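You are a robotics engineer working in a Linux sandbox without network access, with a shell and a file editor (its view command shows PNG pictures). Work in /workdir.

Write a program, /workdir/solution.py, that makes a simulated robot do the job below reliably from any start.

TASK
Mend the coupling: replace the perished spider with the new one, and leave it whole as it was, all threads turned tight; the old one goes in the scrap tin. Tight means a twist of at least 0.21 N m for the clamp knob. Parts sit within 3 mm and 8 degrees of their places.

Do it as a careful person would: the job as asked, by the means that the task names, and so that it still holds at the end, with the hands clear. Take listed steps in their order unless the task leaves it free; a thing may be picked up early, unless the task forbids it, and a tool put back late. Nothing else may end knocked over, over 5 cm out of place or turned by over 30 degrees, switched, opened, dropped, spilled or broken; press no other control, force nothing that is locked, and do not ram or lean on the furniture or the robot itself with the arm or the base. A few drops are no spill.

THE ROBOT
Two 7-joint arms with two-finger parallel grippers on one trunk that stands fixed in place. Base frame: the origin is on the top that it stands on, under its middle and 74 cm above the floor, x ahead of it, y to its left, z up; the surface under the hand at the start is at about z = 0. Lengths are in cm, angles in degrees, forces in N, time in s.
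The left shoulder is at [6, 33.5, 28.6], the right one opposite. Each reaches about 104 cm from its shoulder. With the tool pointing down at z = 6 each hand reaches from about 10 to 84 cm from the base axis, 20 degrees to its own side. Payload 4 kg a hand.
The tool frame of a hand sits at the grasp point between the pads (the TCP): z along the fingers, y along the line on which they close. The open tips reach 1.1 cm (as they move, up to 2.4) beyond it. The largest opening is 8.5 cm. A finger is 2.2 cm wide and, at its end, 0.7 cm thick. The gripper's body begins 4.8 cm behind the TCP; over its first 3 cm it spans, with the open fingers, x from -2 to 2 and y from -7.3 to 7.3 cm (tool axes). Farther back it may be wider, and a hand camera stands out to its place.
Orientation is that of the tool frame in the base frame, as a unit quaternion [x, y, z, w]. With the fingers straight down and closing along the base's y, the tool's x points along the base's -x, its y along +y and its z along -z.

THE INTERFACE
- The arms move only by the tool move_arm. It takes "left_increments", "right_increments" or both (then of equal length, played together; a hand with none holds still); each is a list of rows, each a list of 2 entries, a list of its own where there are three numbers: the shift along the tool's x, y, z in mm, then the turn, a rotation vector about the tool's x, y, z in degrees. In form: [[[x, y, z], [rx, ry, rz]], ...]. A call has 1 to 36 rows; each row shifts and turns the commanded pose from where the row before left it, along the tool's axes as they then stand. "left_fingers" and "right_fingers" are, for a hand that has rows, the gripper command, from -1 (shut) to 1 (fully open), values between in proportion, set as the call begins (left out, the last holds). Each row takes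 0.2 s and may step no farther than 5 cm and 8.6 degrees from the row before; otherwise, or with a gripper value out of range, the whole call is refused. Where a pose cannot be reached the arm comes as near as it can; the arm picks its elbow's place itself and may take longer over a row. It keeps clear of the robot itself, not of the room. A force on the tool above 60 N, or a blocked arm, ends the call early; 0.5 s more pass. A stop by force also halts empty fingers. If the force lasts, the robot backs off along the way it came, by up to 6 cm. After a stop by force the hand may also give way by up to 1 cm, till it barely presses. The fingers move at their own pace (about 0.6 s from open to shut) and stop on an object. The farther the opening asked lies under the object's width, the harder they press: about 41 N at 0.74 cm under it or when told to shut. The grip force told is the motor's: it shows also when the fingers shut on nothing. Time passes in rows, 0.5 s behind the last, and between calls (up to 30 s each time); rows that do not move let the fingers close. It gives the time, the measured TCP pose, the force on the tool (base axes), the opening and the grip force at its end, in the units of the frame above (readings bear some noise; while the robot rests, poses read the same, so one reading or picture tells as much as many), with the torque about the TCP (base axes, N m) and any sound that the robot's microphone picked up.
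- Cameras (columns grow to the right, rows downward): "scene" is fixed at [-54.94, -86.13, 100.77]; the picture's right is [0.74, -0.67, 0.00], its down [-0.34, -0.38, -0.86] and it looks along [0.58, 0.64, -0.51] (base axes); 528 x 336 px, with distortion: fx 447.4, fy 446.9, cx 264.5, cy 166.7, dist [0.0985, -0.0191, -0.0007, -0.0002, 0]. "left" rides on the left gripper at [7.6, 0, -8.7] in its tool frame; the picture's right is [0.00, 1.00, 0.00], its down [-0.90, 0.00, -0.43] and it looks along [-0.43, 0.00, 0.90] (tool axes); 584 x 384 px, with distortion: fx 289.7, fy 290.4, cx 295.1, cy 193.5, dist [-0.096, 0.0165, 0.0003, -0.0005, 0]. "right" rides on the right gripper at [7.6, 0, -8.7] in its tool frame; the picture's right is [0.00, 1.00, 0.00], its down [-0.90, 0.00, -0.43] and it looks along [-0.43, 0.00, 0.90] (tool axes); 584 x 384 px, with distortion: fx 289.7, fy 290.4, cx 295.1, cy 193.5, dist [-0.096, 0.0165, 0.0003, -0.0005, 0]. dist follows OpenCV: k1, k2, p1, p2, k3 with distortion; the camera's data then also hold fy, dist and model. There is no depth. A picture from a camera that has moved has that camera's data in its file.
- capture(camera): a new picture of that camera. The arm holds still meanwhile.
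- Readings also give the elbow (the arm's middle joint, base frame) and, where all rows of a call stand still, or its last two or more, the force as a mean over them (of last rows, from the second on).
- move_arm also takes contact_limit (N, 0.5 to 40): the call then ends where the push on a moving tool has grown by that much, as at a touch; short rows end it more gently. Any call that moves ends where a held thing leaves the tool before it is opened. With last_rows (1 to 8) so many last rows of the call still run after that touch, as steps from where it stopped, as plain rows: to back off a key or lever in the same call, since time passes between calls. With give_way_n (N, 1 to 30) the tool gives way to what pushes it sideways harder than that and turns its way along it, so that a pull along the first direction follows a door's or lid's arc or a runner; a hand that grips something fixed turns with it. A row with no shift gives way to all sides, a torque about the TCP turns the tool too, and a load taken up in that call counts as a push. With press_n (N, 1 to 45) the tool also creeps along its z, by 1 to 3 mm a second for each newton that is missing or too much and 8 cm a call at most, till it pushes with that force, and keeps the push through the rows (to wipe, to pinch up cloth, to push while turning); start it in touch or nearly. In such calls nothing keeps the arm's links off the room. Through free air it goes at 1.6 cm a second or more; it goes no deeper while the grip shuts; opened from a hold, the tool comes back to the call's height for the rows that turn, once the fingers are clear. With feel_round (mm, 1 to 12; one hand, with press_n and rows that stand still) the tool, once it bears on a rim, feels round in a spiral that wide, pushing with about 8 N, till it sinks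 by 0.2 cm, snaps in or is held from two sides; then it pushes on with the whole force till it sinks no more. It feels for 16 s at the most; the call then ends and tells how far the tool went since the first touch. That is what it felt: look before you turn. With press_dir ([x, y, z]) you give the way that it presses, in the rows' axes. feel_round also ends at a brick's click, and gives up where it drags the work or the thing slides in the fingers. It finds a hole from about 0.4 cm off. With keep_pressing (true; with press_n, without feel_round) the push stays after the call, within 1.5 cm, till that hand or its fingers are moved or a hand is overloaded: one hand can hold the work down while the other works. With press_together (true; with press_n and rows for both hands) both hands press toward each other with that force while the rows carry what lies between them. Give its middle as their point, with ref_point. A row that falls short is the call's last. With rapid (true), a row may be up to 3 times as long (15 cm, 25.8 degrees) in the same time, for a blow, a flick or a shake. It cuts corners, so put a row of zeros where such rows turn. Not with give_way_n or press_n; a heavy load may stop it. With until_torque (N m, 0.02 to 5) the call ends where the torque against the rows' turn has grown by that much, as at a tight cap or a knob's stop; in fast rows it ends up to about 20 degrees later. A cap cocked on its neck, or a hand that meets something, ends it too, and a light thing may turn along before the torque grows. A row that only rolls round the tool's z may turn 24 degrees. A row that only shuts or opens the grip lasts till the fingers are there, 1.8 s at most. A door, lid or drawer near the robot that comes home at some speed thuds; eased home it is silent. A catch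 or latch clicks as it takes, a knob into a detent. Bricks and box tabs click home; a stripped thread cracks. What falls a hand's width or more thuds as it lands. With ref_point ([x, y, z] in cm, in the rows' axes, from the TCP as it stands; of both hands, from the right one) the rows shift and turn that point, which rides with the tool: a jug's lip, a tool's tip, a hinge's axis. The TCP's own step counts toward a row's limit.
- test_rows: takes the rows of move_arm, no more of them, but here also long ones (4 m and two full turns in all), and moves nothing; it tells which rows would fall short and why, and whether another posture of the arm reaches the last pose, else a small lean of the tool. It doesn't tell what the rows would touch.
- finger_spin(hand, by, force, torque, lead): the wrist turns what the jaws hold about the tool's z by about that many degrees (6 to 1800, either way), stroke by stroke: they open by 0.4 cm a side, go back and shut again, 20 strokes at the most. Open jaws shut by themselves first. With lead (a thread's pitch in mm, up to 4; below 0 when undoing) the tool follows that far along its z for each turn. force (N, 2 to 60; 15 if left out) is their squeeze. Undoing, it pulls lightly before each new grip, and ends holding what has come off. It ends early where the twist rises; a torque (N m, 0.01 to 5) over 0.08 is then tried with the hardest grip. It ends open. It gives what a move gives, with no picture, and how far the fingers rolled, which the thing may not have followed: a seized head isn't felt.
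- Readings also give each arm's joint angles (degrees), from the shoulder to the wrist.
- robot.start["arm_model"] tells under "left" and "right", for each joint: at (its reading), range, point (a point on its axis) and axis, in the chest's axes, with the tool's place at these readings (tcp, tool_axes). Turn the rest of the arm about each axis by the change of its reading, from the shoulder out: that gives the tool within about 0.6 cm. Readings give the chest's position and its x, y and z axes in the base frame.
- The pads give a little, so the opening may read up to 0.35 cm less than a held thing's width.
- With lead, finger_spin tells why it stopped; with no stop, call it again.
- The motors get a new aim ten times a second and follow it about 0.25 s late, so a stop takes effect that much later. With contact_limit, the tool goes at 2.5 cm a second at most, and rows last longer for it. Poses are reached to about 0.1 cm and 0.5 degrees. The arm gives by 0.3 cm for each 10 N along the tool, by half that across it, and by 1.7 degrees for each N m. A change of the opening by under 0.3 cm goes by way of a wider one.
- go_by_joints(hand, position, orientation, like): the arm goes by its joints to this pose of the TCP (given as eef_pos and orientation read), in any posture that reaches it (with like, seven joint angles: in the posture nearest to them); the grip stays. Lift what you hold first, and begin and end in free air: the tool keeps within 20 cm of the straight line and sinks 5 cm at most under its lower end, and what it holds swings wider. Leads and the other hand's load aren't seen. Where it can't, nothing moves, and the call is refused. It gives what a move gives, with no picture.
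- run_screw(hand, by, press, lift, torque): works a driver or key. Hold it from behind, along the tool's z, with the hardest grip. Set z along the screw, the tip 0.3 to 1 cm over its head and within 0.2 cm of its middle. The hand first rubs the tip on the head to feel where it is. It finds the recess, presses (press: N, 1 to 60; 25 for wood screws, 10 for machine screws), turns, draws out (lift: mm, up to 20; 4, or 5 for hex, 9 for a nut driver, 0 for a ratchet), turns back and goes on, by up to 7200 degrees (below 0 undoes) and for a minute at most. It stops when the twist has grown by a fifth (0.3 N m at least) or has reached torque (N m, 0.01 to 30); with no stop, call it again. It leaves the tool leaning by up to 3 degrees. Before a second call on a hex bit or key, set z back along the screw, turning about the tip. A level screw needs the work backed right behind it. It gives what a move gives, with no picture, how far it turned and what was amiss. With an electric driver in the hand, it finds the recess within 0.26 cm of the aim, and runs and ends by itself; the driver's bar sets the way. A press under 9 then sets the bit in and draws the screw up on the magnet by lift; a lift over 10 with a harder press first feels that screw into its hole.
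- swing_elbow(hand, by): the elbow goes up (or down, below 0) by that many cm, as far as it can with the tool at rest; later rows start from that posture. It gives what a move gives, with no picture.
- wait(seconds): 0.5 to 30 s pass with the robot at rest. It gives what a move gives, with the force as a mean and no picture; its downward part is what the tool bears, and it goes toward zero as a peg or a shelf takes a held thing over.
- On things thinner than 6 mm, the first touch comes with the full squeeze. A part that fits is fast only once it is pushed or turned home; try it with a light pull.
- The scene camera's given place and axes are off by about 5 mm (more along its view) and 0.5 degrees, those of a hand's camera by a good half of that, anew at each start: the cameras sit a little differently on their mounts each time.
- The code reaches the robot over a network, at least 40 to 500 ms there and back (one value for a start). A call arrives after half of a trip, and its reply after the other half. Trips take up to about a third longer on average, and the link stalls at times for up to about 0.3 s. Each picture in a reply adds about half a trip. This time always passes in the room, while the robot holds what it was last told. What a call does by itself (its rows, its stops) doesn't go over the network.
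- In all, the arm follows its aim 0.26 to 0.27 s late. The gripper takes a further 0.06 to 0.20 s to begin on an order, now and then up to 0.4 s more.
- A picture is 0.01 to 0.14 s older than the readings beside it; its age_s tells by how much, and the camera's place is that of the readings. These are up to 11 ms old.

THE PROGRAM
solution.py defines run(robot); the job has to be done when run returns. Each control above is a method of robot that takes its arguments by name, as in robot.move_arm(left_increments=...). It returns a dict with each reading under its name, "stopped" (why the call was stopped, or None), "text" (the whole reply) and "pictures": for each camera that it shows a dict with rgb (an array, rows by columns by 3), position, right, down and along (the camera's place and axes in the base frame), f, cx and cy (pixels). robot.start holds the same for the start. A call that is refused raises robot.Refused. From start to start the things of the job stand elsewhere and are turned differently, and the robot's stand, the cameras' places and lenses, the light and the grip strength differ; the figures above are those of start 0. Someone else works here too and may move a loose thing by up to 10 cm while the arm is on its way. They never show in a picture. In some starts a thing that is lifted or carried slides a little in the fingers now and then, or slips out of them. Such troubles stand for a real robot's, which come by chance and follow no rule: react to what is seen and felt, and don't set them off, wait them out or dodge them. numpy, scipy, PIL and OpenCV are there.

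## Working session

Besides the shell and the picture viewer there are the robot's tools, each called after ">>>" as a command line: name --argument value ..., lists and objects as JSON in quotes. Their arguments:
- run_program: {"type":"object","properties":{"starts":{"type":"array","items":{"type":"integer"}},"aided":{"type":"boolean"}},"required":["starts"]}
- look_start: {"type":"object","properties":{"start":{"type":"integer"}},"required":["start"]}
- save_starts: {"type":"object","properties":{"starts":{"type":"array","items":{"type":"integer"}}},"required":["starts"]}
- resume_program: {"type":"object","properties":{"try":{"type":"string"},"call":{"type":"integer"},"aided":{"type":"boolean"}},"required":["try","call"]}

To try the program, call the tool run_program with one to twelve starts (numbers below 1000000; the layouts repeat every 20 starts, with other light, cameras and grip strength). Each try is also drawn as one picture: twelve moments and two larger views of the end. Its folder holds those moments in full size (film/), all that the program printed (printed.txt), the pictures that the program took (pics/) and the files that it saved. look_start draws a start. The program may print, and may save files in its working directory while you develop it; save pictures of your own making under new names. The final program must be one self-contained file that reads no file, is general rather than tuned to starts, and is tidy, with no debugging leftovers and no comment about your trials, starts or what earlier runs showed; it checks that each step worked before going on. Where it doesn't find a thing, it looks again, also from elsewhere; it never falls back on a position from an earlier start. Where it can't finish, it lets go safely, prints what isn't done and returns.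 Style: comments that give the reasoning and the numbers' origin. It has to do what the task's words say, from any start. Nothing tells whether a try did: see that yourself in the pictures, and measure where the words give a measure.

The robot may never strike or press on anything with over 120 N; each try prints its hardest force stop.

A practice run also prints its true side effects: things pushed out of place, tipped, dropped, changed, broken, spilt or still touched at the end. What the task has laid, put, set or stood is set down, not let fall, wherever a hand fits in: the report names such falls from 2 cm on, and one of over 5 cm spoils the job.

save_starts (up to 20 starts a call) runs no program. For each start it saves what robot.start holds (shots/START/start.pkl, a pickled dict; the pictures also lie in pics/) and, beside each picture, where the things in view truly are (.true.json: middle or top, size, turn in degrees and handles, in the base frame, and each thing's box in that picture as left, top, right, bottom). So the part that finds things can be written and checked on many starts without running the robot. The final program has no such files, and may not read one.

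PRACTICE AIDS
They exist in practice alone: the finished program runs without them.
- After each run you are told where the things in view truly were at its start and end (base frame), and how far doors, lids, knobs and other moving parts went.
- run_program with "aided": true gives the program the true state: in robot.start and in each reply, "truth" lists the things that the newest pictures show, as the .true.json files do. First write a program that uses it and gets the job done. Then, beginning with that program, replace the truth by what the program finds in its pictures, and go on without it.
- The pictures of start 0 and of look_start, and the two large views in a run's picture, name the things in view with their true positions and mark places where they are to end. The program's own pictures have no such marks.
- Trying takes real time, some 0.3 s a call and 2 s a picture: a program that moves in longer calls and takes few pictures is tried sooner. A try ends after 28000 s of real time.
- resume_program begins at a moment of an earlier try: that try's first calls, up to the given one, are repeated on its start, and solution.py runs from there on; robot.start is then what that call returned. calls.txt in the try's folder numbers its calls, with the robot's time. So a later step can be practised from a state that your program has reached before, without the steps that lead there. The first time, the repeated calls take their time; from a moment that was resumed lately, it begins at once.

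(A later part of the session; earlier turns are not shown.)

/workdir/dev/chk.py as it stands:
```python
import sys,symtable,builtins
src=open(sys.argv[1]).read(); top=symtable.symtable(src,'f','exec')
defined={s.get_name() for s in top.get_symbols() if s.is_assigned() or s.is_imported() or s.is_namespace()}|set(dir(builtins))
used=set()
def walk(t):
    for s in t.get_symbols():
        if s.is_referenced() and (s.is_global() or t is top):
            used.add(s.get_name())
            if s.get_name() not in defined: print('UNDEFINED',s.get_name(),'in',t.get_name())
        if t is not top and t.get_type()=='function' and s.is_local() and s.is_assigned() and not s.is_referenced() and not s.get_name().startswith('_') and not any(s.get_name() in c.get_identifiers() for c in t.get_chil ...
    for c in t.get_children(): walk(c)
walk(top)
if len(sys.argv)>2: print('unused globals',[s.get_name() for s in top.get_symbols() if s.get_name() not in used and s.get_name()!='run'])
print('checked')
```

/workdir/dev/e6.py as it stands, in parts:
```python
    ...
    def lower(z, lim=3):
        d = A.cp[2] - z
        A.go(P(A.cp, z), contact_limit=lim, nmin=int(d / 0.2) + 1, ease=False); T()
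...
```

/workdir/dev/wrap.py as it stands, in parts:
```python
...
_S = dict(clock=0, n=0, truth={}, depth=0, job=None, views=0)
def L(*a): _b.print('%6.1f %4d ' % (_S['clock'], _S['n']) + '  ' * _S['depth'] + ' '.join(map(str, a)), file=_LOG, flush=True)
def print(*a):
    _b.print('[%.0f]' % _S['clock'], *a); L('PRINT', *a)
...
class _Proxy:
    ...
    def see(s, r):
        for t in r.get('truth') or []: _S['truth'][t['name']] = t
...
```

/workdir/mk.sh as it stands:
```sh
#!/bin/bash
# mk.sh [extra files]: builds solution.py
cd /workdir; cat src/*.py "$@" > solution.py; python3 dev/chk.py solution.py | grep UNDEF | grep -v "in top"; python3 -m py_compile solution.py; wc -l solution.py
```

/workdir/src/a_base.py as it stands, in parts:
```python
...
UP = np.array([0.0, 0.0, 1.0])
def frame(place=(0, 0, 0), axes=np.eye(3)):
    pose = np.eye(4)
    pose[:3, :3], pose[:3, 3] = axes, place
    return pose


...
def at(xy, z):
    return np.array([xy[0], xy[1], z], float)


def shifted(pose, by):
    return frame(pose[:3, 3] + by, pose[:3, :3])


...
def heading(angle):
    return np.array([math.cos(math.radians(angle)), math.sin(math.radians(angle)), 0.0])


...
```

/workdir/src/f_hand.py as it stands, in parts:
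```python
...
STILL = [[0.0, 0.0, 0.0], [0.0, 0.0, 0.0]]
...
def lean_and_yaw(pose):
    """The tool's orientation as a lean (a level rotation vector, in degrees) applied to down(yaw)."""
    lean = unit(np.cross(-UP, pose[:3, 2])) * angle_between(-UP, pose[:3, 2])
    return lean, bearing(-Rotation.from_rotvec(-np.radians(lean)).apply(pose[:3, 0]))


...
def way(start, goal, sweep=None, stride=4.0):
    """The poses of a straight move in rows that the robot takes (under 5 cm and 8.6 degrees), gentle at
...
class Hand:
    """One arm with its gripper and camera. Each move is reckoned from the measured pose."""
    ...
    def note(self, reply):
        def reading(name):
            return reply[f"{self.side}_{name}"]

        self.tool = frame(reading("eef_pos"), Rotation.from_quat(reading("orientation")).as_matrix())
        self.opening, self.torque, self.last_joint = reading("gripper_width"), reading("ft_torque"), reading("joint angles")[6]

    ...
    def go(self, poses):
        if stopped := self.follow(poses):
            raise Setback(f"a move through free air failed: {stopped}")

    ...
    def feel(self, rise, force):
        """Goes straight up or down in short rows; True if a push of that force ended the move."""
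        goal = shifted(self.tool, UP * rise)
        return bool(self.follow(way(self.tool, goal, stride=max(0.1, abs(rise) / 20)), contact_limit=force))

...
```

```bash
cd /workdir; awk '$1>=401' runs/012_start0/log.txt | grep -v "recognise\|adjust\|> \|\* view" | sed 's/  */ /g' | cut -c1-170 | awk 'NR<=75 || NR>=125'
```

```text
 401.1 230 . l 18 [29.08 29.08 19.15] yaw 166 lean [-0.1 -0.5] f [-0.2 -0.3 -2.5] tz -0.02 w 5.64 q7 -24 
 401.1 230 < approach [29.26 29.03 13.3 ] lean [-0.12 -0.45] cpu 0.0
 401.1 231 < check_grip grip [0.19 0.01 1.95] axis [ 0.01 0. -1. ] world [29.28 29.02 17.2 ] yaw 90.2 tilt 0.1 TRUE [29.2, 29.0, 17.1] yaw -90.0 tilt 0 cpu 2.4
 401.1 231 < follow_pump [29.5 28.97 1.4 ] yaw -0.2 tilt 0.0 TRUE [29.5, 29.0, 7.8] cpu 0.1
 404.5 232 . l 1 [29.3 29.15 17.23] yaw 166 lean [-0.1 -0.5] f [-0.3 0.4 -1.5] tz 0.0 w 5.64 q7 -25 
 405.4 233 . l 1 [29.24 29.03 17.17] yaw 165 lean [-0.3 -0.8] f [-0.3 0.3 -1.8] tz -0.02 w 5.64 q7 -25 
 406.2 234 . l 1 [29.38 28.93 17.17] yaw 166 lean [ 0.1 -0.5] f [ 1.3 0.1 -1.6] tz 0.0 w 5.64 q7 -26 
 407.0 235 . l 1 [29.39 29.04 17.23] yaw 166 lean [ 0.1 -0.5] f [ 0.8 0.3 -1.4] tz 0.0 w 5.64 q7 -26 
 407.9 236 . l 1 [29.22 29.05 17.18] yaw 166 lean [-0.3 -0.8] f [-0.7 0.7 -1.3] tz -0.03 w 5.64 q7 -25 
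 408.7 237 . l 1 [29.33 28.96 17.24] yaw 166 lean [-0.3 -0.8] f [ 0.8 0. -1. ] tz -0.01 w 5.64 q7 -25 
 408.7 238 < check_grip grip [0.19 0.01 1.95] axis [ 0.01 0. -1. ] world [29.54 28.89 15.3 ] yaw 90.5 tilt 0.3 TRUE [29.5, 28.9, 15.1] yaw -90.0 tilt 1 cpu 2.7
 408.7 238 < follow_pump [29.47 28.94 1.4 ] yaw -0.2 tilt 0.0 TRUE [29.5, 29.0, 7.8] cpu 0.1
 412.5 239 . l 1 [29.28 29.01 17.22] yaw 165 lean [-0.1 -0.5] f [-0.1 -0.5 -1.7] tz -0.06 w 5.64 q7 -25 
 412.5 240 < check_grip grip [0.19 0.01 1.95] axis [ 0.01 0. -1. ] world [29.48 28.95 15.28] yaw 89.9 tilt 0.1 TRUE [29.3, 29.0, 15.1] yaw -90.0 tilt 0 cpu 2.3
 412.5 240 < follow_pump [29.52 28.9 1.4 ] yaw -0.2 tilt 0.0 TRUE [29.5, 29.0, 7.8] cpu 0.1
 415.9 241 . l 1 [29.32 28.93 17.15] yaw 165 lean [-0. -0.3] f [ 0.4 0.2 -1.3] tz -0.03 w 5.64 q7 -25 
 415.9 242 < check_grip grip [0.19 0.01 1.95] axis [ 0.01 0. -1. ] world [29.51 28.87 15.21] yaw 89.9 tilt 0.2 TRUE [29.4, 28.9, 15.1] yaw -90.0 tilt 0 cpu 2.0
 415.9 242 < follow_pump [29.47 28.95 1.4 ] yaw -0.2 tilt 0.0 TRUE [29.5, 29.0, 7.8] cpu 0.0
 418.9 243 . l 1 [29.2 29.03 17.22] yaw 165 lean [-0. -0.3] f [-0.2 0.8 -1. ] tz -0.01 w 5.64 q7 -25 
 419.7 244 . l 1 [29.3 29. 17.22] yaw 165 lean [-0.3 -0.8] f [-0.2 -0.5 -1.7] tz -0.01 w 5.64 q7 -25 
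 424.3 245 . l 22 {'contact_limit': 5} [29.39 28.95 13.45] yaw 165 lean [-0.3 -0.7] f [-0.3 -0.6 0.3] tz -0.01 w 5.64 q7 -33 stopped in row 20 (left hand): the force on t
 425.3 246 . l 1 {'fingers': 0.65} [29.39 28.94 13.44] yaw 165 lean [-0.3 -0.7] f [-0.1 0.5 0.3] tz -0.01 w 7.11 q7 -33 
 426.9 247 . l 5 [29.34 28.91 18.91] yaw 165 lean [-0.3 -0.8] f [-0.4 0.8 -0.3] tz 0.02 w 7.11 q7 -21 
 426.9 248 < confirm [29.5 28.89 11.36] yaw 88.6 tilt 0.0 TRUE [29.5, 28.9, 11.4] yaw -91.0 tilt 0 cpu 1.6
 426.9 248 < locate [31.65 46.94 2.69] yaw 132.0 tilt 0.0 TRUE [31.6, 46.9, 2.6] yaw -108.0 tilt 0 cpu 0.0
 432.4 250 . l 14 [31.68 46.84 9.32] yaw -153 lean [-0.2 0.2] f [-0.4 -0.6 0.2] tz -0.02 w 7.11 q7 -45 
 432.4 250 < approach [31.65 46.94 4.81] lean [0. 0.] cpu 0.1
 433.7 251 . l 1 {'fingers': 0.03} [31.68 46.85 9.34] yaw -153 lean [-0.1 0.1] f [-0.4 0.6 0.6] tz -0.01 w 4.35 q7 -45 
 433.7 252 < confirm [31.65 46.93 2.71] yaw -167.9 tilt 0.0 TRUE [31.6, 46.9, 2.6] yaw -108.0 tilt 0 cpu 0.6
 435.3 253 . l 1 [31.61 47. 8.39] yaw -153 lean [-0.2 0.2] f [-0.1 0.6 0.3] tz -0.03 w 4.35 q7 -47 
 436.1 254 . l 1 [31.7 47.03 8.23] yaw -153 lean [ 0.2 -0.2] f [ 1.2 -0.3 -0.6] tz -0.01 w 4.35 q7 -48 
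 436.9 255 . l 1 [31.57 46.91 8.38] yaw -153 lean [ 0.2 -0.2] f [-0.5 0.6 -0.6] tz -0.01 w 4.35 q7 -48 
 437.8 256 . l 1 [31.69 46.95 8.3 ] yaw -153 lean [-0. 0.1] f [-0.6 0.3 0. ] tz -0.01 w 4.35 q7 -47 
 438.6 257 . l 1 [31.7 46.95 8.31] yaw -153 lean [-0. 0.1] f [ 0.5 -0.3 -0.1] tz 0.01 w 4.35 q7 -47 
 439.4 258 . l 1 [31.72 46.94 8.37] yaw -153 lean [-0. 0.1] f [0.1 0.6 0.2] tz -0.01 w 4.35 q7 -47 
 444.5 259 . l 22 {'contact_limit': 4} [31.62 46.92 4.7 ] yaw -153 lean [-0. 0.1] f [-1.1 -0.6 -0.4] tz 0.02 w 4.35 q7 -55 
 446.1 260 . l 1 {'fingers': -0.48} [31.62 46.93 4.69] yaw -153 lean [-0. 0.1] f [-0.6 -0.2 0.1] tz -0.01 w 2.94 q7 -55 
 451.1 261 . l 22 {'contact_limit': 12} [31.66 46.96 7.75] yaw -153 lean [-0. 0.1] f [-0.1 0. 0.1] tz 0.01 w 2.94 q7 -48 
 451.1 262 < check_grip grip [-0.06 0. 2.12] axis [-0. 0. -1.] world [31.6 46.93 5.63] yaw -107.8 tilt 0.1 TRUE [31.6, 47.0, 5.6] yaw -108.0 tilt 0 cpu 0.6
 455.9 264 . l 16 [29.51 28.96 18.49] yaw -95 lean [-0. -0.2] f [ 0.8 -0.1 0.3] tz 0.03 w 2.94 q7 -103 
 455.9 264 < approach [29.47 29.02 16.72] lean [-0.19 0.01] cpu 0.0
 455.9 265 < check_grip grip [-0.04 0.01 2.09] axis [-0.01 0. -1. ] world [29.52 28.92 16.4 ] yaw -47.5 tilt 0.3 TRUE [29.5, 29.0, 16.4] yaw -50.0 tilt 0 cpu 0.8
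 455.9 265 < follow_pump [29.54 28.99 1.4 ] yaw -0.1 tilt 0.0 TRUE [29.5, 29.0, 7.8] cpu 0.1
 457.8 266 . l 1 [29.49 29.05 17.86] yaw -95 lean [-0.4 0.3] f [ 0.2 -0.7 0.2] tz 0.0 w 2.94 q7 -105 
 458.7 267 . l 1 [29.49 29.05 17.86] yaw -95 lean [-0.4 0.3] f [ 0. -0.4 -0.6] tz 0.02 w 2.94 q7 -105 
 459.5 268 . l 1 [29.55 29.1 17.87] yaw -95 lean [-0. -0.2] f [ 0. -0.5 -0.6] tz -0.01 w 2.94 q7 -105 
 460.5 269 . l 1 [29.55 28.97 17.85] yaw -95 lean [-0.6 -0.1] f [ 0.1 -0.2 -0.5] tz 0.02 w 2.94 q7 -105 
 461.4 270 . l 1 [29.55 28.97 17.93] yaw -95 lean [-0.4 -0.1] f [-0.2 0.4 -0.5] tz -0.01 w 2.94 q7 -105 
 462.2 271 . l 1 [29.46 29.02 17.91] yaw -95 lean [-0.4 -0.1] f [-0.6 0.4 -0.9] tz -0.02 w 2.94 q7 -104 
 462.2 272 < check_grip grip [-0.04 0. 2.09] axis [-0.01 -0. -1. ] world [29.46 28.97 15.82] yaw 11.3 tilt 0.1 TRUE [29.5, 29.0, 15.8] yaw -50.0 tilt 0 cpu 0.5
 462.2 272 < follow_pump [29.51 28.96 1.4 ] yaw -0.0 tilt 0.0 TRUE [29.5, 29.0, 7.8] cpu 0.0
 463.7 273 . l 1 [29.55 29.08 17.86] yaw -95 lean [0. 0.3] f [ 0.3 -0.4 -1.1] tz -0.03 w 2.94 q7 -106 
 464.5 274 . l 1 [29.5 28.96 17.84] yaw -95 lean [-0.4 -0.1] f [-0.4 0.8 -0.1] tz 0.02 w 2.94 q7 -105 
 465.4 275 . l 1 [29.53 28.97 17.93] yaw -95 lean [-0.4 -0.1] f [-0.3 -0.8 -0.3] tz -0.01 w 2.94 q7 -104 
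 466.2 276 . l 1 [29.52 28.97 17.93] yaw -95 lean [-0.4 -0.1] f [ 0. 1.4 -0.2] tz 0.0 w 2.94 q7 -104 
 466.2 277 < check_grip grip [-0.03 0. 2.09] axis [-0.01 -0. -1. ] world [29.52 28.92 15.84] yaw 11.2 tilt 0.1 TRUE [29.5, 29.0, 15.8] yaw -50.0 tilt 0 cpu 0.9
 466.2 277 < follow_pump [29.52 28.98 1.4 ] yaw -0.1 tilt 0.0 TRUE [29.5, 29.0, 7.8] cpu 0.1
 468.1 278 . l 1 [29.49 29.08 17.93] yaw -95 lean [-0.4 -0.1] f [-0.8 1.5 -0.5] tz 0.01 w 2.94 q7 -104 
 468.9 279 . l 1 [29.61 29.05 17.92] yaw -95 lean [-0.2 -0.1] f [ 0.1 0.4 -0.3] tz 0.04 w 2.94 q7 -104 
 469.8 280 . l 1 [29.5 29.03 17.86] yaw -95 lean [-0.4 0.3] f [-0.1 -0.1 -0.1] tz 0.02 w 2.94 q7 -105 
 469.8 281 < check_grip grip [-0.04 0. 2.09] axis [-0.01 -0. -1. ] world [29.49 28.98 15.77] yaw 11.2 tilt 0.2 TRUE [29.5, 29.0, 15.8] yaw -50.0 tilt 0 cpu 0.6
 469.8 281 < follow_pump [29.51 28.96 1.4 ] yaw -0.1 tilt 0.0 TRUE [29.5, 29.0, 7.8] cpu 0.1
 472.4 282 . l 14 {'contact_limit': 4} [29.52 28.99 17.43] yaw -95 lean [-0.4 0.3] f [0.3 0.5 1.5] tz 0.0 w 2.94 q7 -106 stopped in row 6 (left hand): the force on the to
 478.2 283 . l 25 {'press_n': 4} [29.48 28.98 17.38] yaw 65 lean [ 0.5 -0.2] f [0.4 2.6 2. ] tz 0.02 w 2.94 q7 33 
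 479.8 284 . l 6 {'contact_limit': 6} [29.48 28.98 17.38] yaw 65 lean [ 0.5 -0.2] f [-0.2 0.5 0.3] tz -0.03 w 2.94 q7 33 stopped in row 5 (left hand): the force on the to
 481.2 285 . l 1 {'fingers': 0.02} [29.48 28.98 17.38] yaw 65 lean [ 0.5 -0.2] f [ 0.7 0.9 -0.7] tz -0.04 w 4.41 q7 33 
 484.4 286 . l 9 [29.43 28.82 17.44] yaw -91 lean [ 0.4 -0.2] f [-0.9 -0.7 0.5] tz -0.01 w 4.37 q7 -104 
 485.3 287 . l 1 [29.56 29.04 17.47] yaw -91 lean [ 0. -0.] f [ 0.3 -0.1 -0.2] tz 0.0 w 4.37 q7 -102 
 486.1 288 . l 1 [29.56 28.92 17.48] yaw -91 lean [ 0. -0.] f [ 0.8 -0.7 1.2] tz -0.02 w 4.37 q7 -103 
 486.9 289 . l 1 [29.56 28.92 17.48] yaw -91 lean [ 0. -0.] f [-0.5 -0.2 -0.6] tz 0.0 w 4.37 q7 -103 
 487.7 290 . l 1 [29.55 29.08 17.37] yaw -91 lean [ 0. -0.] f [-0.6 1.2 0.5] tz -0.03 w 4.37 q7 -103 
 488.6 291 . l 1 [29.47 28.96 17.37] yaw -91 lean [ 0. -0.] f [ 0.7 -0.8 0.6] tz 0.03 w 4.37 q7 -103 
 489.4 292 . l 1 [29.46 28.97 17.48] yaw -91 lean [ 0. -0.] f [ 0.4 -0.2 -0.6] tz 0.0 w 4.39 q7 -103 
 490.9 293 . l 1 {'fingers': -0.48} [29.5 28.97 17.49] yaw -91 lean [-0. -0.2] f [ 0.7 -0.3 0.4] tz 0.02 w 3.06 q7 -103 
 494.2 294 . l 9 {'until_torque': 0.1} [29.5 29.02 17.43] yaw 69 lean [-0.1 -0.2] f [0.2 2.2 2.8] tz 0.0 w 3.06 q7 36 
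 588.5 344 . l 1 {'fingers': -0.48} [29.52 28.87 16.55] yaw -91 lean [0. 0.3] f [ 0.9 0.6 -0.4] tz -0.02 w 3.04 q7 -101 
 591.2 345 . l 9 {'until_torque': 0.1} [29.48 29.02 16.49] yaw 132 lean [0.1 0.3] f [ 1.5 -0.7 0.4] tz -0.14 w 3.01 q7 -2 stopped in row 8 (left hand): the torque grew by
 592.0 346 . l 1 [29.48 29.02 16.49] yaw 131 lean [0.1 0.3] f [ 2.6 -2.8 0.5] tz 0.17 w 3.01 q7 -1 
 592.9 347 . l 1 [29.48 29.03 16.49] yaw 129 lean [0.1 0.3] f [ 1.5 -2.1 0.8] tz 0.1 w 3.01 q7 0 
 593.7 348 . l 1 [29.48 29.03 16.49] yaw 127 lean [0.2 0.3] f [ 1.8 -3.6 0.2] tz 0.18 w 3.01 q7 2 
 594.5 349 . l 1 [29.48 29.03 16.48] yaw 125 lean [0.2 0.3] f [ 2.4 -2.1 0.5] tz 0.29 w 3.01 q7 3 
 595.4 350 . l 1 [29.48 29.03 16.48] yaw 123 lean [0.1 0.2] f [ 1. -4. 0.4] tz 0.21 w 3.01 q7 4 
 596.2 351 . l 1 [29.48 29.03 16.48] yaw 121 lean [0.1 0.2] f [ 0.9 -2. -0.3] tz 0.34 w 3.01 q7 5 
 597.0 352 . l 1 [29.48 29.03 16.48] yaw 121 lean [0.2 0.1] f [ 0.6 -0.2 0.2] tz 0.21 w 3.01 q7 5 
 597.9 353 . l 1 [29.48 29.03 16.48] yaw 119 lean [0.2 0.1] f [ 1.6 -0.9 0.1] tz 0.29 w 3.01 q7 6 
 598.7 354 . l 1 [29.48 29.03 16.48] yaw 117 lean [0.2 0.1] f [ 0.7 -0.5 0.1] tz 0.27 w 3.01 q7 8 
 599.5 355 . l 1 [29.49 29.03 16.48] yaw 115 lean [0.2 0.1] f [0. 0.7 1.5] tz 0.45 w 3.01 q7 9 
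 600.4 356 . l 1 [29.48 29.03 16.48] yaw 115 lean [0.2 0.1] f [-0.1 -1.2 0.3] tz 0.21 w 3.01 q7 9 
 601.2 357 . l 1 [29.48 29.03 16.48] yaw 115 lean [0.3 0.1] f [-0.3 -1. -0.4] tz 0.18 w 3.01 q7 9 
 602.0 358 . l 1 [29.48 29.04 16.48] yaw 113 lean [ 0.3 -0. ] f [ 2.3 -4.2 -0.8] tz 0.42 w 3.01 q7 10 
 602.8 359 . l 1 [29.48 29.04 16.48] yaw 113 lean [ 0.1 -0.1] f [ 2.3 -2.4 -0.3] tz 0.34 w 3.01 q7 10 
 603.7 360 . l 1 [29.48 29.04 16.48] yaw 113 lean [ 0.1 -0.1] f [ 1.8 -2.3 1.1] tz 0.19 w 3.01 q7 10 
 604.5 361 . l 1 [29.48 29.04 16.47] yaw 111 lean [ 0.3 -0. ] f [ 0.6 -1.3 1. ] tz 0.44 w 3.01 q7 11 
 605.3 362 . l 1 [29.48 29.04 16.47] yaw 111 lean [ 0.1 -0.1] f [ 2.2 -1.1 0.2] tz 0.27 w 3.01 q7 12 
 606.1 363 . l 1 [29.48 29.04 16.47] yaw 111 lean [ 0.1 -0.1] f [-0.1 -0.1 -0.8] tz 0.22 w 3.01 q7 12 
 607.8 364 . l 1 [29.48 29.04 16.47] yaw 109 lean [ 0.1 -0.1] f [ 1.7 -1.5 0. ] tz 0.29 w 3.01 q7 13 
 608.6 365 . l 1 [29.48 29.05 16.47] yaw 107 lean [ 0.1 -0.1] f [-0.3 -0.3 0.2] tz 0.48 w 3.01 q7 14 
 609.4 366 . l 1 [29.48 29.05 16.47] yaw 107 lean [ 0.1 -0.1] f [ 0.4 -0.8 0.2] tz 0.33 w 3.01 q7 14 
 610.3 367 . l 1 [29.48 29.04 16.47] yaw 107 lean [ 0.1 -0.1] f [-0.2 -0.6 0.7] tz 0.29 w 3.01 q7 14 
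 610.3 367 PRINT The knob is tightened to 0.37 N m.
 612.1 368 . l 1 {'fingers': 0.04} [29.48 29.03 16.46] yaw 106 lean [ 0.1 -0.1] f [ 0.5 0.1 -0.2] tz 0.02 w 4.37 q7 14 
 613.7 369 . l 5 [29.45 29.03 20.99] yaw 106 lean [0.4 0.1] f [ 0.3 -0.5 0.5] tz 0.0 w 4.37 q7 18 
 613.7 370 < confirm [29.51 29. 14.64] yaw 4.3 tilt 0.0 TRUE [29.5, 29.0, 14.6] yaw -55.0 tilt 0 cpu 0.5
 613.7 370 < locate [38.01 8.96 2.89] yaw -0.3 tilt 0.0 TRUE [38.0, 9.0, 2.8] yaw -90.0 tilt 0 cpu 0.0
 617.2 372 . l 10 [37.95 8.89 19.53] yaw 142 lean [ 0. -0.] f [-0.3 0. -0.2] tz 0.01 w 4.37 q7 -30 
 617.2 372 < approach [38.01 8.96 19.5 ] lean [ 0. -0.] cpu 0.0
 617.2 373 < locate [37.9 9. 2.58] yaw -0.3 tilt 0.0 TRUE [37.9, 9.0, 2.5] yaw -90.0 tilt 0 cpu 0.0
 617.2 373 < confirm [37.98 8.96 2.9 ] yaw -0.2 tilt 0.0 TRUE [38.0, 9.0, 2.8] yaw -90.0 tilt 0 cpu 1.0
 617.2 373 < confirm [37.89 9.03 2.53] yaw 59.6 tilt 0.0 TRUE [37.9, 9.0, 2.5] yaw -90.0 tilt 0 cpu 0.6
 622.9 375 . l 16 [34.99 29.96 37.92] yaw 173 lean [-0.1 -0.1] f [-0.1 -0.7 -0.3] tz 0.0 w 4.37 q7 6 
 622.9 375 < approach [35. 30. 38.] lean [ 0. -0.] cpu 0.0
 622.9 375 PRINT The coupling is mended.
 622.9 375 PRINT calls 375 views 49 cpu 53
```

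```bash
cd /workdir; grep "^\[" runs/008_start0/log.txt | sed 's/ f \[.*//; s/  */ /g' | awk 'NR<=14 || (NR>=62 && NR<=135)'
```

```text
[3.4] r go | p [ 40.62 -13.84 37.68] e [ 0.15 -0. -0.02] [ 0.24 -0.08 0.22]
[6.8] r go | p [ 35.06 -29.96 37.86] e [ 0.06 0.04 -0.14] [ 0.46 0. -0.11]
[10.3] l go | p [38.7 37.96 36.43] e [-0.03 0.01 0.11] [ 0.24 -0.08 -0.16]
[13.7] l go | p [34.97 29.94 38.06] e [-0.03 -0.06 0.06] [ 0.23 -0.11 -0.11]
[18.8] l go | p [29.51 29.01 21.98] e [ 0.01 0.01 -0.02] [ 0.16 -0.03 -0.1 ]
[20.6] l grip 0.032863849765258246 | p [29.52 29.01 21.99] e [ 0.02 0.01 -0.01] [ 0.16 -0.03 -0. ]
[23.3] l go | p [29.46 29. 16.25] e [-0.04 0. -0.05] [ 0.16 -0.03 -0.1 ]
[25.0] l grip -1 | p [29.49 28.96 16.25] e [-0.01 -0.04 -0.05] [ 0.09 0.06 -0. ]
[29.2] l roll -200 | p [29.5 29.03 16.34] e [-0. 0.03 -0.03] [-0.16 -0.16 0.12]
[31.2] l grip -0.014084507042253391 | p [29.5 29.01 16.43] e [-0. 0.01 0.06] [-0. -0.16 0.12]
[34.6] l roll 200 | p [29.49 29.06 16.34] e [-0.01 0.06 -0.03] [-0.06 -0.32 -0.26]
[36.0] l grip -0.41314553990610325 | p [29.53 29.04 16.35] e [ 0.03 0.04 -0.02] [-0.06 0.09 -0.26]
[39.5] l roll -200 | p [29.5 28.93 16.46] e [-0. -0.07 0.02] [-0.24 -0.08 0.04]
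[41.0] l grip -0.014084507042253391 | p [29.53 29.01 16.54] e [0.03 0.01 0.1 ] [ 0.16 -0. 0.04]
[148.1] l go | p [29.51 28.97 13.28] e [-0.03 0.02 -0.02] [-0. 0.11 0.11]
[151.1] l grip -1 | p [29.5 28.99 13.29] e [-0.04 0.04 -0.01] [ 0.11 0.11 -0.34]
[154.2] l go | p [29.58 28.97 19.15] e [ 0.04 0.02 -0.05] [ 0. 0. -0.34]
[158.0] l go | p [34.58 52.12 19.01] e [ 0.08 0.12 -0.19] [ 0.23 -0.23 0.11]
[159.8] l go | p [34.51 52. 6.34] e [ 0.01 -0. -0.06] [ 0.11 -0. -0. ]
[163.2] l go | p [34.58 52.03 5.38] e [0.08 0.03 0. ] [ 0.23 -0. -0. ]
[164.4] l grip 0.6901408450704227 | p [34.58 52.03 5.38] e [0.08 0.03 0. ] [ 0.23 -0. -0. ]
[165.3] l go | p [34.48 52.08 9.05] e [-0.02 0.08 0.05] [ 0.23 -0.23 -0. ]
[168.2] l go | p [34.52 51.89 20. ] e [ 0.02 -0.11 0. ] [ 0.23 -0.11 -0. ]
[170.4] l go | p [29.52 29. 18.08] e [ 0.02 -0. 0.08] [-0.03 -0.11 -0.02]
[173.1] l go | p [29.49 29.17 11.76] e [-0.01 0.17 0.16] [ 0. 0. -0.02]
[174.0] l go | p [29.47 29.01 11.65] e [-0.04 0.13 0.05] [ 0. 0. -0.02]
[176.4] l grip 0.12676056338028174 | p [29.47 28.97 11.76] e [-0.04 0.09 0.16] [-0.03 -0.11 -0.02]
[179.9] l go | p [29.56 28.9 18.06] e [0.05 0.02 0.06] [-0.03 -0.11 -0.02]
[183.4] l go | p [38. 8.97 18.13] e [ 0. -0.03 0.13] [ 0. 0. -0.02]
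[185.5] l go | p [38. 9. 18.15] e [0. 0. 0.15] [ 0. 0. -0.02]
[187.3] l go | p [38.04 8.96 5.58] e [ 0.04 -0.04 0.18] [ 0. 0. -0.02]
[190.9] l go | p [37.94 9.01 4.26] e [-0.06 0.01 0. ] [ 0. 0. -0.02]
[191.9] l grip 0.5023474178403757 | p [37.94 9.02 4.26] e [-0.06 0.02 0. ] [ 0. 0. -0.02]
[193.4] l go | p [38.18 8.92 12.11] e [ 0.18 -0.08 0.11] [-0.03 -0.11 -0.02]
[196.3] l go | p [37.97 9.07 20.07] e [-0.03 0.07 0.07] [-0.03 -0.11 -0.02]
[198.5] l go | p [29.49 29.13 17.06] e [-0.01 0.13 0.06] [-0.11 0.03 -0.02]
[200.6] l go | p [29.58 29.09 19.94] e [ 0.08 0.09 -0.06] [-0.06 -0.22 -0.02]
[202.8] l go | p [21.71 7.49 19.98] e [-0.09 0.09 -0.02] [ 0.18 0.18 -0.11]
[204.4] l go | p [21.79 7.61 7.92] e [-0.01 0.21 -0.08] [ 0.18 0.18 -0. ]
[207.3] l go | p [21.89 7.47 3.94] e [ 0.09 0.07 -0.01] [ 0.18 0.18 -0. ]
[208.2] l go | p [21.84 7.45 3.95] e [ 0.1 0.1 -0. ] [0.18 0.18 0.11]
[209.0] l go | p [21.79 7.46 3.96] e [0.08 0.14 0.01] [0.18 0.18 0.11]
[209.8] l go | p [21.78 7.46 3.96] e [0.06 0.19 0.01] [0.18 0.18 0.11]
[210.7] l go | p [21.78 7.44 3.95] e [ 0.05 0.21 -0. ] [0.29 0.15 0.14]
[213.7] l grip 0.10328638497652598 | p [21.68 7.26 3.99] e [-0.05 0.03 0.04] [ 0.11 -0.04 -0.11]
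[216.8] l go | p [21.72 7.6 18.06] e [-0.08 0.2 0.06] [ 0.07 -0.14 -0.25]
[219.0] l go | p [29.56 29.09 18.06] e [0.06 0.09 0.06] [ 0.25 0.05 -0.16]
[221.1] l go | p [29.36 29.11 17.16] e [-0. 0.07 -0.04] [ 0.25 0.05 -0.27]
[221.9] l go | p [29.33 29.04 17.19] e [-0.03 0.05 -0.01] [ 0.25 0.05 -0.27]
[229.6] l go | p [29.34 29.03 11.78] e [-0.02 0.04 0. ] [ 0.25 0.05 -0.27]
[231.9] l grip 0.5492957746478873 | p [29.34 29.03 11.78] e [-0.02 0.04 0. ] [ 0.25 0.05 -0.27]
[233.3] l go | p [29.34 29.09 17. ] e [-0.02 0.1 0. ] [-0.03 -0.11 -0.13]
[235.5] l go | p [29.33 29. 20.07] e [-0.03 0.01 0.07] [-0.09 -0.33 -0.27]
[237.7] l go | p [34.62 52.11 20.06] e [0.02 0.11 0.06] [0. 0.11 0.11]
[239.3] l go | p [34.62 52.23 8.9 ] e [ 0.02 0.23 -0.1 ] [0.11 0.11 0. ]
[241.4] l go | p [34.64 52.17 5.3 ] e [ 0.04 0.17 -0.1 ] [ 0.11 0.11 -0. ]
[242.3] l go | p [34.63 52.01 5.43] e [0.06 0.13 0.03] [ 0.11 -0. 0.11]
[244.0] l grip -1 | p [34.6 51.99 5.43] e [0.03 0.11 0.03] [ 0.23 -0. 0.11]
[245.9] l go | p [34.75 51.98 19.26] e [ 0.15 -0.02 0.06] [ 0.23 -0. 0.11]
[248.5] l go | p [29.51 28.9 19.11] e [ 0.01 -0.1 -0.09] [-0. 0.11 -0.34]
[250.6] l go | p [29.48 29.08 18.53] e [-0.04 0.04 -0.07] [-0. 0.23 -0.34]
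[251.4] l go | p [29.5 29.06 18.55] e [-0.05 0.05 -0.05] [-0. 0.23 -0.34]
[258.1] l go | p [29.58 29.05 13.33] e [0.03 0.04 0. ] [-0. 0.11 -0.34]
[260.4] l grip 0.6901408450704227 | p [29.58 29.05 13.33] e [0.03 0.04 0. ] [-0. 0.11 -0.34]
[261.8] l go | p [29.63 29.11 18.06] e [0.08 0.1 0.06] [ 0. 0. -0.34]
[263.9] l go | p [29.64 29.11 20.04] e [0.09 0.1 0.04] [-0. 0.11 -0.34]
[266.0] l go | p [34.49 43.03 20.09] e [-0.01 0.03 0.09] [-0.11 0.11 -0.34]
[267.7] l go | p [34.55 42.99 8.07] e [ 0.05 -0.01 0.07] [-0. 0.11 -0.34]
[269.7] l go | p [34.66 42.97 4.45] e [ 0.16 -0.03 0.15] [-0. 0.23 -0.34]
[270.6] l go | p [34.55 43.06 4.42] e [0.16 0.04 0.12] [-0. 0.11 -0.34]
[271.4] l go | p [34.5 42.98 4.44] e [0.15 0. 0.14] [-0. 0.11 -0.34]
[272.6] l grip -0.41314553990610325 | p [34.5 42.98 4.43] e [0.15 0. 0.13] [-0. 0.11 -0.34]
[274.5] l go | p [34.59 43.09 18.47] e [ 0.09 0.09 -0.03] [ 0. 0. -0.23]
[277.9] l go | p [29.59 29.1 18.47] e [ 0.09 0.1 -0.03] [ 0.08 0.08 -0.28]
[280.0] l go | p [29.6 29.01 17.6 ] e [0.08 0.09 0. ] [ 0.08 0.08 -0.36]
[280.8] l go | p [29.53 28.94 17.62] e [0.07 0.08 0.02] [ 0.16 0.16 -0.36]
[282.4] l go | p [29.5 28.93 17.06] e [0.04 0.07 0. ] [ 0.08 0.24 -0.36]
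[289.6] l roll 200 | p [29.55 29. 16.99] e [ 0.09 0.14 -0.07] [ 0.16 -0.03 -0. ]
[291.0] l go | p [29.55 29. 16.99] e [0. 0. 0.] [0. 0. 0.]
[291.8] l go | p [29.55 29. 16.99] e [0. 0. 0.] [0. 0. 0.]
[292.8] l grip -0.014084507042253391 | p [29.54 28.98 16.98] e [-0.01 -0.02 -0.01] [-0.16 0.03 -0. ]
[295.9] l roll -200 | p [29.54 28.94 16.94] e [-0.01 -0.06 -0.05] [ 0.16 -0.14 0.29]
[297.2] l grip -0.41314553990610325 | p [29.52 28.95 16.99] e [-0.03 -0.05 0. ] [-0.16 0.19 -0.2 ]
[303.1] l roll 200 | p [29.53 29.02 16.91] e [-0.02 0.02 -0.08] [ 0. 0. -0.09]
[304.8] l go | p [29.53 29.02 16.91] e [0. 0. 0.] [-0. -0. 0.25]
[305.6] l go | p [29.53 29.02 16.91] e [0. 0. 0.] [-0. -0. 0.25]
[306.6] l grip -0.014084507042253391 | p [29.53 29.02 16.91] e [0. 0. 0.] [-0. -0. 0.25]
[309.8] l roll -200 | p [29.58 28.98 16.84] e [ 0.05 -0.04 -0.07] [ 0.08 -0.05 0.22]
```

```bash
cd /workdir; for s in 0 2 3 4 5 6 9 10 11 12 16 19; do echo "== $s: $(grep TRUE runs/008_start$s/log.txt | grep 'clamp knob' | sed 's/.*clamp knob/knob/; s/;.*//' | sed -n '1p;$p' | tr '\n' ' ') $(grep tight runs/008_start$s/log.txt | sed 's/.* t \[//; s/\].*//' | awk '{printf "%s ", $3}')"; done; grep -A3 "tight" runs/008_start0/log.txt | tail -12 | cut -c1-200; grep -n "TRUE" runs/012_start0/log.txt | tail -5 | cut -c1-160
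```

```text
== 0: knob [29.5, 29.0, 14.6] -90.0 0 knob [29.5, 29.0, 14.6] -45.0 0  0.13 0.2 0.28 0.2 0.38 
== 2: knob [34.5, 24.0, 14.6] -90.0 0 knob [34.5, 24.0, 14.6] -47.0 0  0.08 0.11 0.14 0.09 0.19 0.15 0.16 0.18 0.21 0.25 0.37 
== 3: knob [29.5, 29.0, 14.6] -90.0 0 knob [29.6, 29.0, 14.6] -20.0 0  0.3 0.26 0.32 0.53 
== 4: knob [29.5, 29.0, 14.6] -90.0 0 knob [42.8, 50.6, 2.6] -135.0 0  0.01 0.01 0.02 0.02 0. -0.01 0. 0.01 0.02 0.02 -0.01 -0.02 -0.01 -0.02 0.01 0. -0.01 -0.01 -0.01 0.01 -0.01 -0.01 0.01 0. 0.01 
== 5: knob [29.5, 29.0, 14.6] -90.0 0 knob [29.6, 29.0, 14.6] -53.0 0  0.2 0.14 0.23 0.22 0.27 0.23 0.47 
== 6: knob [29.5, 29.0, 14.6] -90.0 0 knob [29.5, 29.0, 14.6] -46.0 0  0.12 0.16 0.22 0.24 0.25 0.25 0.33 0.46 
== 9: knob [29.5, 29.0, 14.6] -90.0 0 knob [29.6, 29.1, 14.6] -45.0 0  0.14 0.14 0.15 0.34 0.22 0.4 
== 10: knob [29.5, 29.0, 14.6] -90.0 0 knob [29.5, 29.0, 14.6] -49.0 0  0.12 0.17 0.21 0.12 0.26 0.14 0.4 
== 11: knob [29.5, 29.0, 14.6] -90.0 0 knob [29.5, 29.1, 14.6] -47.0 0  0.16 0.15 0.2 0.32 0.21 0.39 
== 12: knob [29.5, 29.0, 14.6] -90.0 0 knob [29.5, 29.0, 14.5] 39.0 0  0.15 0.18 0.1 0.21 0.23 0.31 0.35 0.37 
== 16: knob [29.5, 29.0, 14.6] -90.0 0 knob [29.5, 28.9, 14.6] -47.0 0  0.17 0.08 0.23 0.16 0.25 0.13 0.13 0.32 0.43 
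== 19: knob [29.5, 29.0, 14.6] -90.0 0 knob [29.6, 29.0, 14.6] -43.0 0  0.23 0.19 0.24 0.32 0.4 
[388.6] l tight | p [29.58 28.96 16.13] e [0. 0. 0.] [-0.06  0.15  0.49] f [ 0.5 -0.1 -0.2] t [-0.02 -0.02  0.13] w 2.96 39.4 q [ 62   5  57 136  -6  42  49] 
[389.5] l tight | p [29.58 28.96 16.13] e [0. 0. 0.] [-0.06  0.16  0.46] f [-0.9 -1.   0.9] t [0.03 0.04 0.2 ] w 2.96 40.0 q [ 61   5  56 136  -6  42  52] 
[390.3] l tight | p [29.57 28.95 16.13] e [-0.01 -0.01  0.  ] [-0.06  0.16  0.49] f [-1.3 -1.9  2.1] t [-0.14  0.06  0.28] w 2.96 39.9 q [ 61   5  56 136  -6  42  55] 
[391.1] l tight | p [29.57 28.95 16.13] e [-0.01 -0.01  0.  ] [-0.05  0.16  0.51] f [-1.7 -1.1  2.5] t [-0.15 -0.07  0.2 ] w 2.96 39.7 q [ 60   5  55 136  -6  42  58] 
[392.0] l tight | p [29.57 28.95 16.13] e [-0.01 -0.01  0.  ] [0.01 0.26 0.59] f [-1.5  0.5  1.6] t [-0.09  0.    0.38] w 2.96 39.9 q [ 60   5  55 136  -6  42  60] 
   TRUE new spider [29.5, 29.0, 9.9] 30.0 0; pulley hub [29.5, 29.0, 11.3] -90.0 0; clamp knob [29.5, 29.0, 14.6] -45.0 0; perished spider [38.0, 9.0, 2.5] -90.0 0
[393.0] l grip 0.1737089201877935 | p [29.57 28.95 16.13] e [-0.01 -0.01  0.  ] [0.01 0.26 0.08] f [-0.7  0.9 -0.3] t [-0.02 -0.04 -0.02] w 5.04 0.1 q [ 60   5  55 136  -6  42  61] 
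[394.4] l go | p [29.54 29.05 21.02] e [-0.04  0.09  0.02] [0.01 0.26 0.02] f [-0.2 -0.6 -1.9] t [ 0.03 -0.03  0.01] w 5.04 0.0 q [ 63  -5  51 130   5  54  47] 
664: 613.7  370     < confirm [29.51 29.   14.64] yaw 4.3 tilt 0.0 TRUE [29.5, 29.0, 14.6] yaw -55.0 tilt 0 cpu 0.5
667: 613.7  370   < locate [38.01  8.96  2.89] yaw -0.3 tilt 0.0 TRUE [38.0, 9.0, 2.8] yaw -90.0 tilt 0 cpu 0.0
674: 617.2  373   < locate [37.9   9.    2.58] yaw -0.3 tilt 0.0 TRUE [37.9, 9.0, 2.5] yaw -90.0 tilt 0 cpu 0.0
677: 617.2  373   < confirm [37.98  8.96  2.9 ] yaw -0.2 tilt 0.0 TRUE [38.0, 9.0, 2.8] yaw -90.0 tilt 0 cpu 1.0
680: 617.2  373   < confirm [37.89  9.03  2.53] yaw 59.6 tilt 0.0 TRUE [37.9, 9.0, 2.5] yaw -90.0 tilt 0 cpu 0.6
```

```bash
cd /workdir; grep -n "torque\|tight\|until" dev/e[1-5].py dev/e7.py | head -30; for d in runs/00[2-7]*; do [ -f $d/log.txt ] && echo $d $(grep -c tight $d/log.txt); done
```

```text
runs/007_start0 0
runs/007_start8 0
```

```bash
cd /workdir; sed -n '343,347p' runs/012_start0/calls.txt; cat > dev/x1.py <<'E'
def run(robot):
    robot = _Proxy(robot)
    s = robot.start
    class H: pass
    def state(r, tag):
        R = Rotation.from_quat(r['left_orientation']).as_matrix()
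        k = _S['truth'].get('clamp knob', {})
        _b.print(tag, 'yaw %.1f' % lean_and_yaw(frame(axes=R))[1], 'tz', r['left_ft_torque'][2], 'knob', k.get('yaw'), 'w', r['left_gripper_width'], r['stopped'] or '', [l for l in r['text'].split('\n') if 'sound' in l.lower() or 'crack' in l], file=_LOG, flush=True)
    robot.capture(camera='left')
    def roll(a, n=1, **kw):
        r = robot.r.move_arm(left_increments=[[[0, 0, 0], [0, 0, a]]] * n, **kw); robot.see(r); state(r, 'roll %s' % (a * n)); return r
    for i in range(14): roll(2)
    for i in range(4): roll(0)
    for i in range(12): roll(-2)
    for i in range(20): roll(2)
    for i in range(4): roll(0)
    for i in range(25): roll(4)
E
./mk.sh dev/wrap.py dev/x1.py
```

```text
343 586.9 s move_arm
344 588.5 s move_arm
345 591.2 s move_arm
346 592.0 s move_arm
347 592.9 s move_arm
1478 solution.py
```

>>> resume_program --try "012_start0" --call 345 --aided true

```text
start 0: the program ran to its end; ended at 658 s after 80 calls; force stops 0; side effects: cpl knob is still touched; picture: runs/013_start0/film.png
truly, at the start (base frame, cm): new spider middle [21.8, 7.4, 2.1], turned 24.0 degrees; pulley hub middle [29.5, 29.0, 11.3], turned -90.0 degrees; clamp knob middle [29.5, 29.0, 14.6], turned -90.0 degrees; perished spider middle [29.5, 29.0, 9.9], turned -90.0 degrees; cpl scrap top [38.0, 9.0, 1.8], turned -90.0 degrees; lid middle [62.5, -8.0, 17.3], turned -90.0 degrees; spray can middle [62.5, -8.0, 8.9], turned -90.0 degrees; scrap tin middle [38.0, 9.0, 2.8], turned -90.0 degrees; coupling leaflet middle [56.7, 23.5, 13.3], turned -91.0 degrees; oil pump middle [29.5, 29.0, 7.8], turned -90.0 degrees; coupling board middle [29.5, 29.0, 1.3], turned -90.0 degrees; ear defenders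 middle [56.5, -24.0, 4.1], turned -110.0 degrees
truly, at the end (base frame, cm): new spider middle [29.5, 29.0, 9.9], turned -31.0 degrees; pulley hub middle [29.4, 29.0, 11.3], turned -92.0 degrees; clamp knob middle [29.5, 29.0, 14.6], turned -66.0 degrees; perished spider middle [37.9, 9.0, 2.5], turned -90.0 degrees; cpl scrap top [38.0, 9.0, 1.8], turned -90.0 degrees; oil pump middle [29.5, 29.0, 7.8], turned -91.0 degrees; coupling board middle [29.5, 29.0, 1.3], turned -90.0 degrees; scrap tin middle [38.0, 9.0, 2.8], turned -90.0 degrees; coupling leaflet middle [56.7, 23.5, 13.3], turned -91.0 degrees
```

```bash
cd /workdir; sed 's/ *\[\]//; s/roll //; s/ w .*//' runs/013_start0/log.txt | paste - - - | column -t -s$'\t'
```

```text
bash: column: command not found
```

```bash
cd /workdir; sed 's/ *\[\]//; s/roll //' runs/013_start0/log.txt | paste - - - 
```

```text
2 yaw 131.5 tz 0.0 knob -32.0 w 3.0	2 yaw 129.4 tz -0.01 knob -34.0 w 3.0	2 yaw 127.7 tz 0.22 knob -36.0 w 3.0
2 yaw 125.7 tz 0.29 knob -38.0 w 3.0	2 yaw 123.8 tz 0.28 knob -40.0 w 3.0	2 yaw 122.0 tz 0.3 knob -41.0 w 3.0
2 yaw 120.0 tz 0.38 knob -43.0 w 3.0	2 yaw 117.7 tz 0.38 knob -46.0 w 3.0	2 yaw 115.7 tz 0.23 knob -48.0 w 3.0
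2 yaw 114.1 tz 0.48 knob -49.0 w 3.0	2 yaw 111.9 tz 0.29 knob -51.0 w 3.0	2 yaw 110.4 tz 0.51 knob -53.0 w 3.0
2 yaw 108.3 tz 0.5 knob -54.0 w 3.0	2 yaw 106.4 tz 0.63 knob -56.0 w 3.0	0 yaw 106.0 tz 0.36 knob -56.0 w 3.0
0 yaw 105.8 tz 0.28 knob -56.0 w 3.0	0 yaw 105.7 tz 0.17 knob -56.0 w 3.0	0 yaw 105.7 tz 0.17 knob -56.0 w 3.0
-2 yaw 106.6 tz -0.28 knob -56.0 w 3.0	-2 yaw 108.6 tz -0.39 knob -56.0 w 2.98	-2 yaw 110.4 tz -0.45 knob -55.0 w 2.98
-2 yaw 112.4 tz -0.42 knob -53.0 w 2.98	-2 yaw 114.6 tz -0.4 knob -51.0 w 2.98	-2 yaw 116.7 tz -0.37 knob -49.0 w 2.98
-2 yaw 118.8 tz -0.26 knob -47.0 w 2.98	-2 yaw 120.9 tz -0.36 knob -45.0 w 2.98	-2 yaw 122.7 tz -0.06 knob -44.0 w 2.98
-2 yaw 124.8 tz -0.28 knob -42.0 w 2.98	-2 yaw 126.9 tz -0.2 knob -39.0 w 2.98	-2 yaw 129.1 tz 0.02 knob -37.0 w 2.98
2 yaw 127.7 tz 0.27 knob -38.0 w 2.98	2 yaw 126.0 tz 0.15 knob -40.0 w 2.98	2 yaw 123.8 tz 0.19 knob -42.0 w 2.98
2 yaw 121.8 tz 0.38 knob -44.0 w 2.98	2 yaw 120.2 tz 0.33 knob -45.0 w 2.98	2 yaw 118.0 tz 0.35 knob -47.0 w 2.98
2 yaw 116.1 tz 0.45 knob -49.0 w 2.98	2 yaw 114.1 tz 0.45 knob -50.0 w 2.98	2 yaw 112.3 tz 0.48 knob -52.0 w 2.98
2 yaw 110.2 tz 0.52 knob -53.0 w 3.0	2 yaw 108.2 tz 0.54 knob -55.0 w 3.0	2 yaw 106.4 tz 0.58 knob -56.0 w 3.0
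2 yaw 104.3 tz 0.63 knob -58.0 w 3.0	2 yaw 102.5 tz 0.58 knob -59.0 w 3.0	2 yaw 100.3 tz 0.66 knob -61.0 w 3.0
2 yaw 98.2 tz 0.53 knob -61.0 w 3.04	2 yaw 96.5 tz 0.55 knob -61.0 w 3.04	2 yaw 94.2 tz 0.51 knob -62.0 w 3.04
2 yaw 92.3 tz 0.42 knob -62.0 w 3.04	2 yaw 90.0 tz 0.44 knob -62.0 w 3.06	0 yaw 89.8 tz 0.23 knob -62.0 w 3.06
0 yaw 89.6 tz 0.29 knob -62.0 w 3.06	0 yaw 89.5 tz 0.22 knob -62.0 w 3.06	0 yaw 89.5 tz 0.14 knob -62.0 w 3.06
4 yaw 86.0 tz 0.34 knob -62.0 w 3.06	4 yaw 81.5 tz 0.25 knob -63.0 w 3.05	4 yaw 77.7 tz 0.12 knob -63.0 w 3.05
4 yaw 73.8 tz 0.3 knob -63.0 w 2.97	4 yaw 70.5 tz 0.5 knob -63.0 w 2.99	4 yaw 66.2 tz 0.59 knob -63.0 w 3.03
4 yaw 62.2 tz 0.49 knob -63.0 w 3.03	4 yaw 58.2 tz 0.45 knob -63.0 w 3.07	4 yaw 54.1 tz 0.32 knob -64.0 w 3.07
4 yaw 49.5 tz 0.19 knob -64.0 w 3.02	4 yaw 45.7 tz 0.12 knob -64.0 w 3.01	4 yaw 41.8 tz 0.32 knob -64.0 w 2.94
4 yaw 38.2 tz 0.61 knob -64.0 w 3.01	4 yaw 34.4 tz 0.54 knob -64.0 w 3.04	4 yaw 30.3 tz 0.43 knob -64.0 w 3.04
4 yaw 26.2 tz 0.37 knob -65.0 w 3.07	4 yaw 21.8 tz 0.25 knob -65.0 w 3.04	4 yaw 17.8 tz 0.21 knob -65.0 w 3.04
4 yaw 13.7 tz 0.17 knob -65.0 w 3.01	4 yaw 10.0 tz 0.43 knob -65.0 w 2.96	4 yaw 6.5 tz 0.66 knob -65.0 w 3.01
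4 yaw 2.3 tz 0.58 knob -65.0 w 3.05	4 yaw -1.8 tz 0.5 knob -65.0 w 3.09	4 yaw -6.0 tz 0.37 knob -66.0 w 3.09
4 yaw -10.1 tz 0.23 knob -66.0 w 3.01		
```

```bash
cd /workdir; cat > dev/x2.py <<'E'
def run(robot):
    robot = _Proxy(robot)
    robot.start['pictures'] = dict(left=robot.capture(camera='left')['pictures']['left'])
    if 'arm_model' not in robot.start: robot.start['arm_model'] = dict(left=dict(point=[[0,0,0],[6,33.5,0]]))
    h = Hand(robot, 'left')
    home = h.tool.copy()
    z0 = home[2, 3]
    spider = h.opening < 5.45 and h.opening > 4
    name = 'new spider' if spider else 'pulley hub'
    centre = np.array([29.46, 28.99]) if spider else np.array([29.3, 28.99])
    for i, d in enumerate([0.1, 0.1, 0.15, 0.15, 0.2, 0.2, 0.25, 0.25, 0.3, 0.3, 0.4, 0.4]):
        g = frame(at(centre, z0) + d * heading(137 * i), home[:3, :3])
        h.go(way(h.tool, shifted(g, UP * 0.5)))
        h.go(way(h.tool, shifted(g, -UP * 0.2), stride=0.2))
        off = h.tool[:2, 3] - centre
        st = h.feel(-1.2, 5)
        out = 'aim %.2f off %s |%.2f| depth %.2f stop %s then %s' % (d, off, np.linalg.norm(off), z0 - h.tool[2, 3], st, h.tool[:2, 3] - centre)
        if z0 - h.tool[2, 3] < 1.0:
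            r = robot.move_arm(left_increments=[STILL] * 3, press_n=5, feel_round=4); h.note(r)
            out += ' FEEL depth %.2f at %s: %s' % (z0 - h.tool[2, 3], h.tool[:2, 3] - centre, (r['stopped'] or '') + ' '.join(l for l in r['text'].split('\n') if not l.startswith(('left_', 'right_', 'chest', 'clock')))[:260])
        t = _S['truth'][name]; out += ' | %s tilt %s pump %s' % (t['centre'], t['tilt'], _S['truth']['oil pump']['centre'][:2])
        L('RES', out)
        h.feel(z0 + 0.3 - h.tool[2, 3], 20)
E
./mk.sh dev/wrap.py dev/x2.py
```

```text
1484 solution.py
```

>>> resume_program --try "012_start0" --call 244 --aided true

```text
start 0: the program ran to its end; ended at 605 s after 57 calls; force stops 0; side effects: cpl hub is still touched; picture: runs/014_start0/film.png
truly, at the start (base frame, cm): new spider middle [21.8, 7.4, 2.1], turned 24.0 degrees; pulley hub middle [29.5, 29.0, 11.3], turned -90.0 degrees; clamp knob middle [29.5, 29.0, 14.6], turned -90.0 degrees; perished spider middle [29.5, 29.0, 9.9], turned -90.0 degrees; cpl scrap top [38.0, 9.0, 1.8], turned -90.0 degrees; lid middle [62.5, -8.0, 17.3], turned -90.0 degrees; spray can middle [62.5, -8.0, 8.9], turned -90.0 degrees; scrap tin middle [38.0, 9.0, 2.8], turned -90.0 degrees; coupling leaflet middle [56.7, 23.5, 13.3], turned -91.0 degrees; oil pump middle [29.5, 29.0, 7.8], turned -90.0 degrees; coupling board middle [29.5, 29.0, 1.3], turned -90.0 degrees; ear defenders middle [56.5, -24.0, 4.1], turned -110.0 degrees
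truly, at the end (base frame, cm): new spider middle [29.5, 29.0, 9.9], turned -31.0 degrees; pulley hub middle [29.5, 29.1, 15.4], turned -92.0 degrees; clamp knob middle [31.6, 47.0, 2.6], turned -106.0 degrees; perished spider middle [37.9, 9.0, 2.5], turned -90.0 degrees; cpl scrap top [38.0, 9.0, 1.8], turned -90.0 degrees; oil pump middle [29.5, 29.0, 7.8], turned -90.0 degrees; coupling board middle [29.5, 29.0, 1.3], turned -90.0 degrees; scrap tin middle [38.0, 9.0, 2.8], turned -90.0 degrees; coupling leaflet middle [56.7, 23.5, 13.3], turned -91.0 degrees
```

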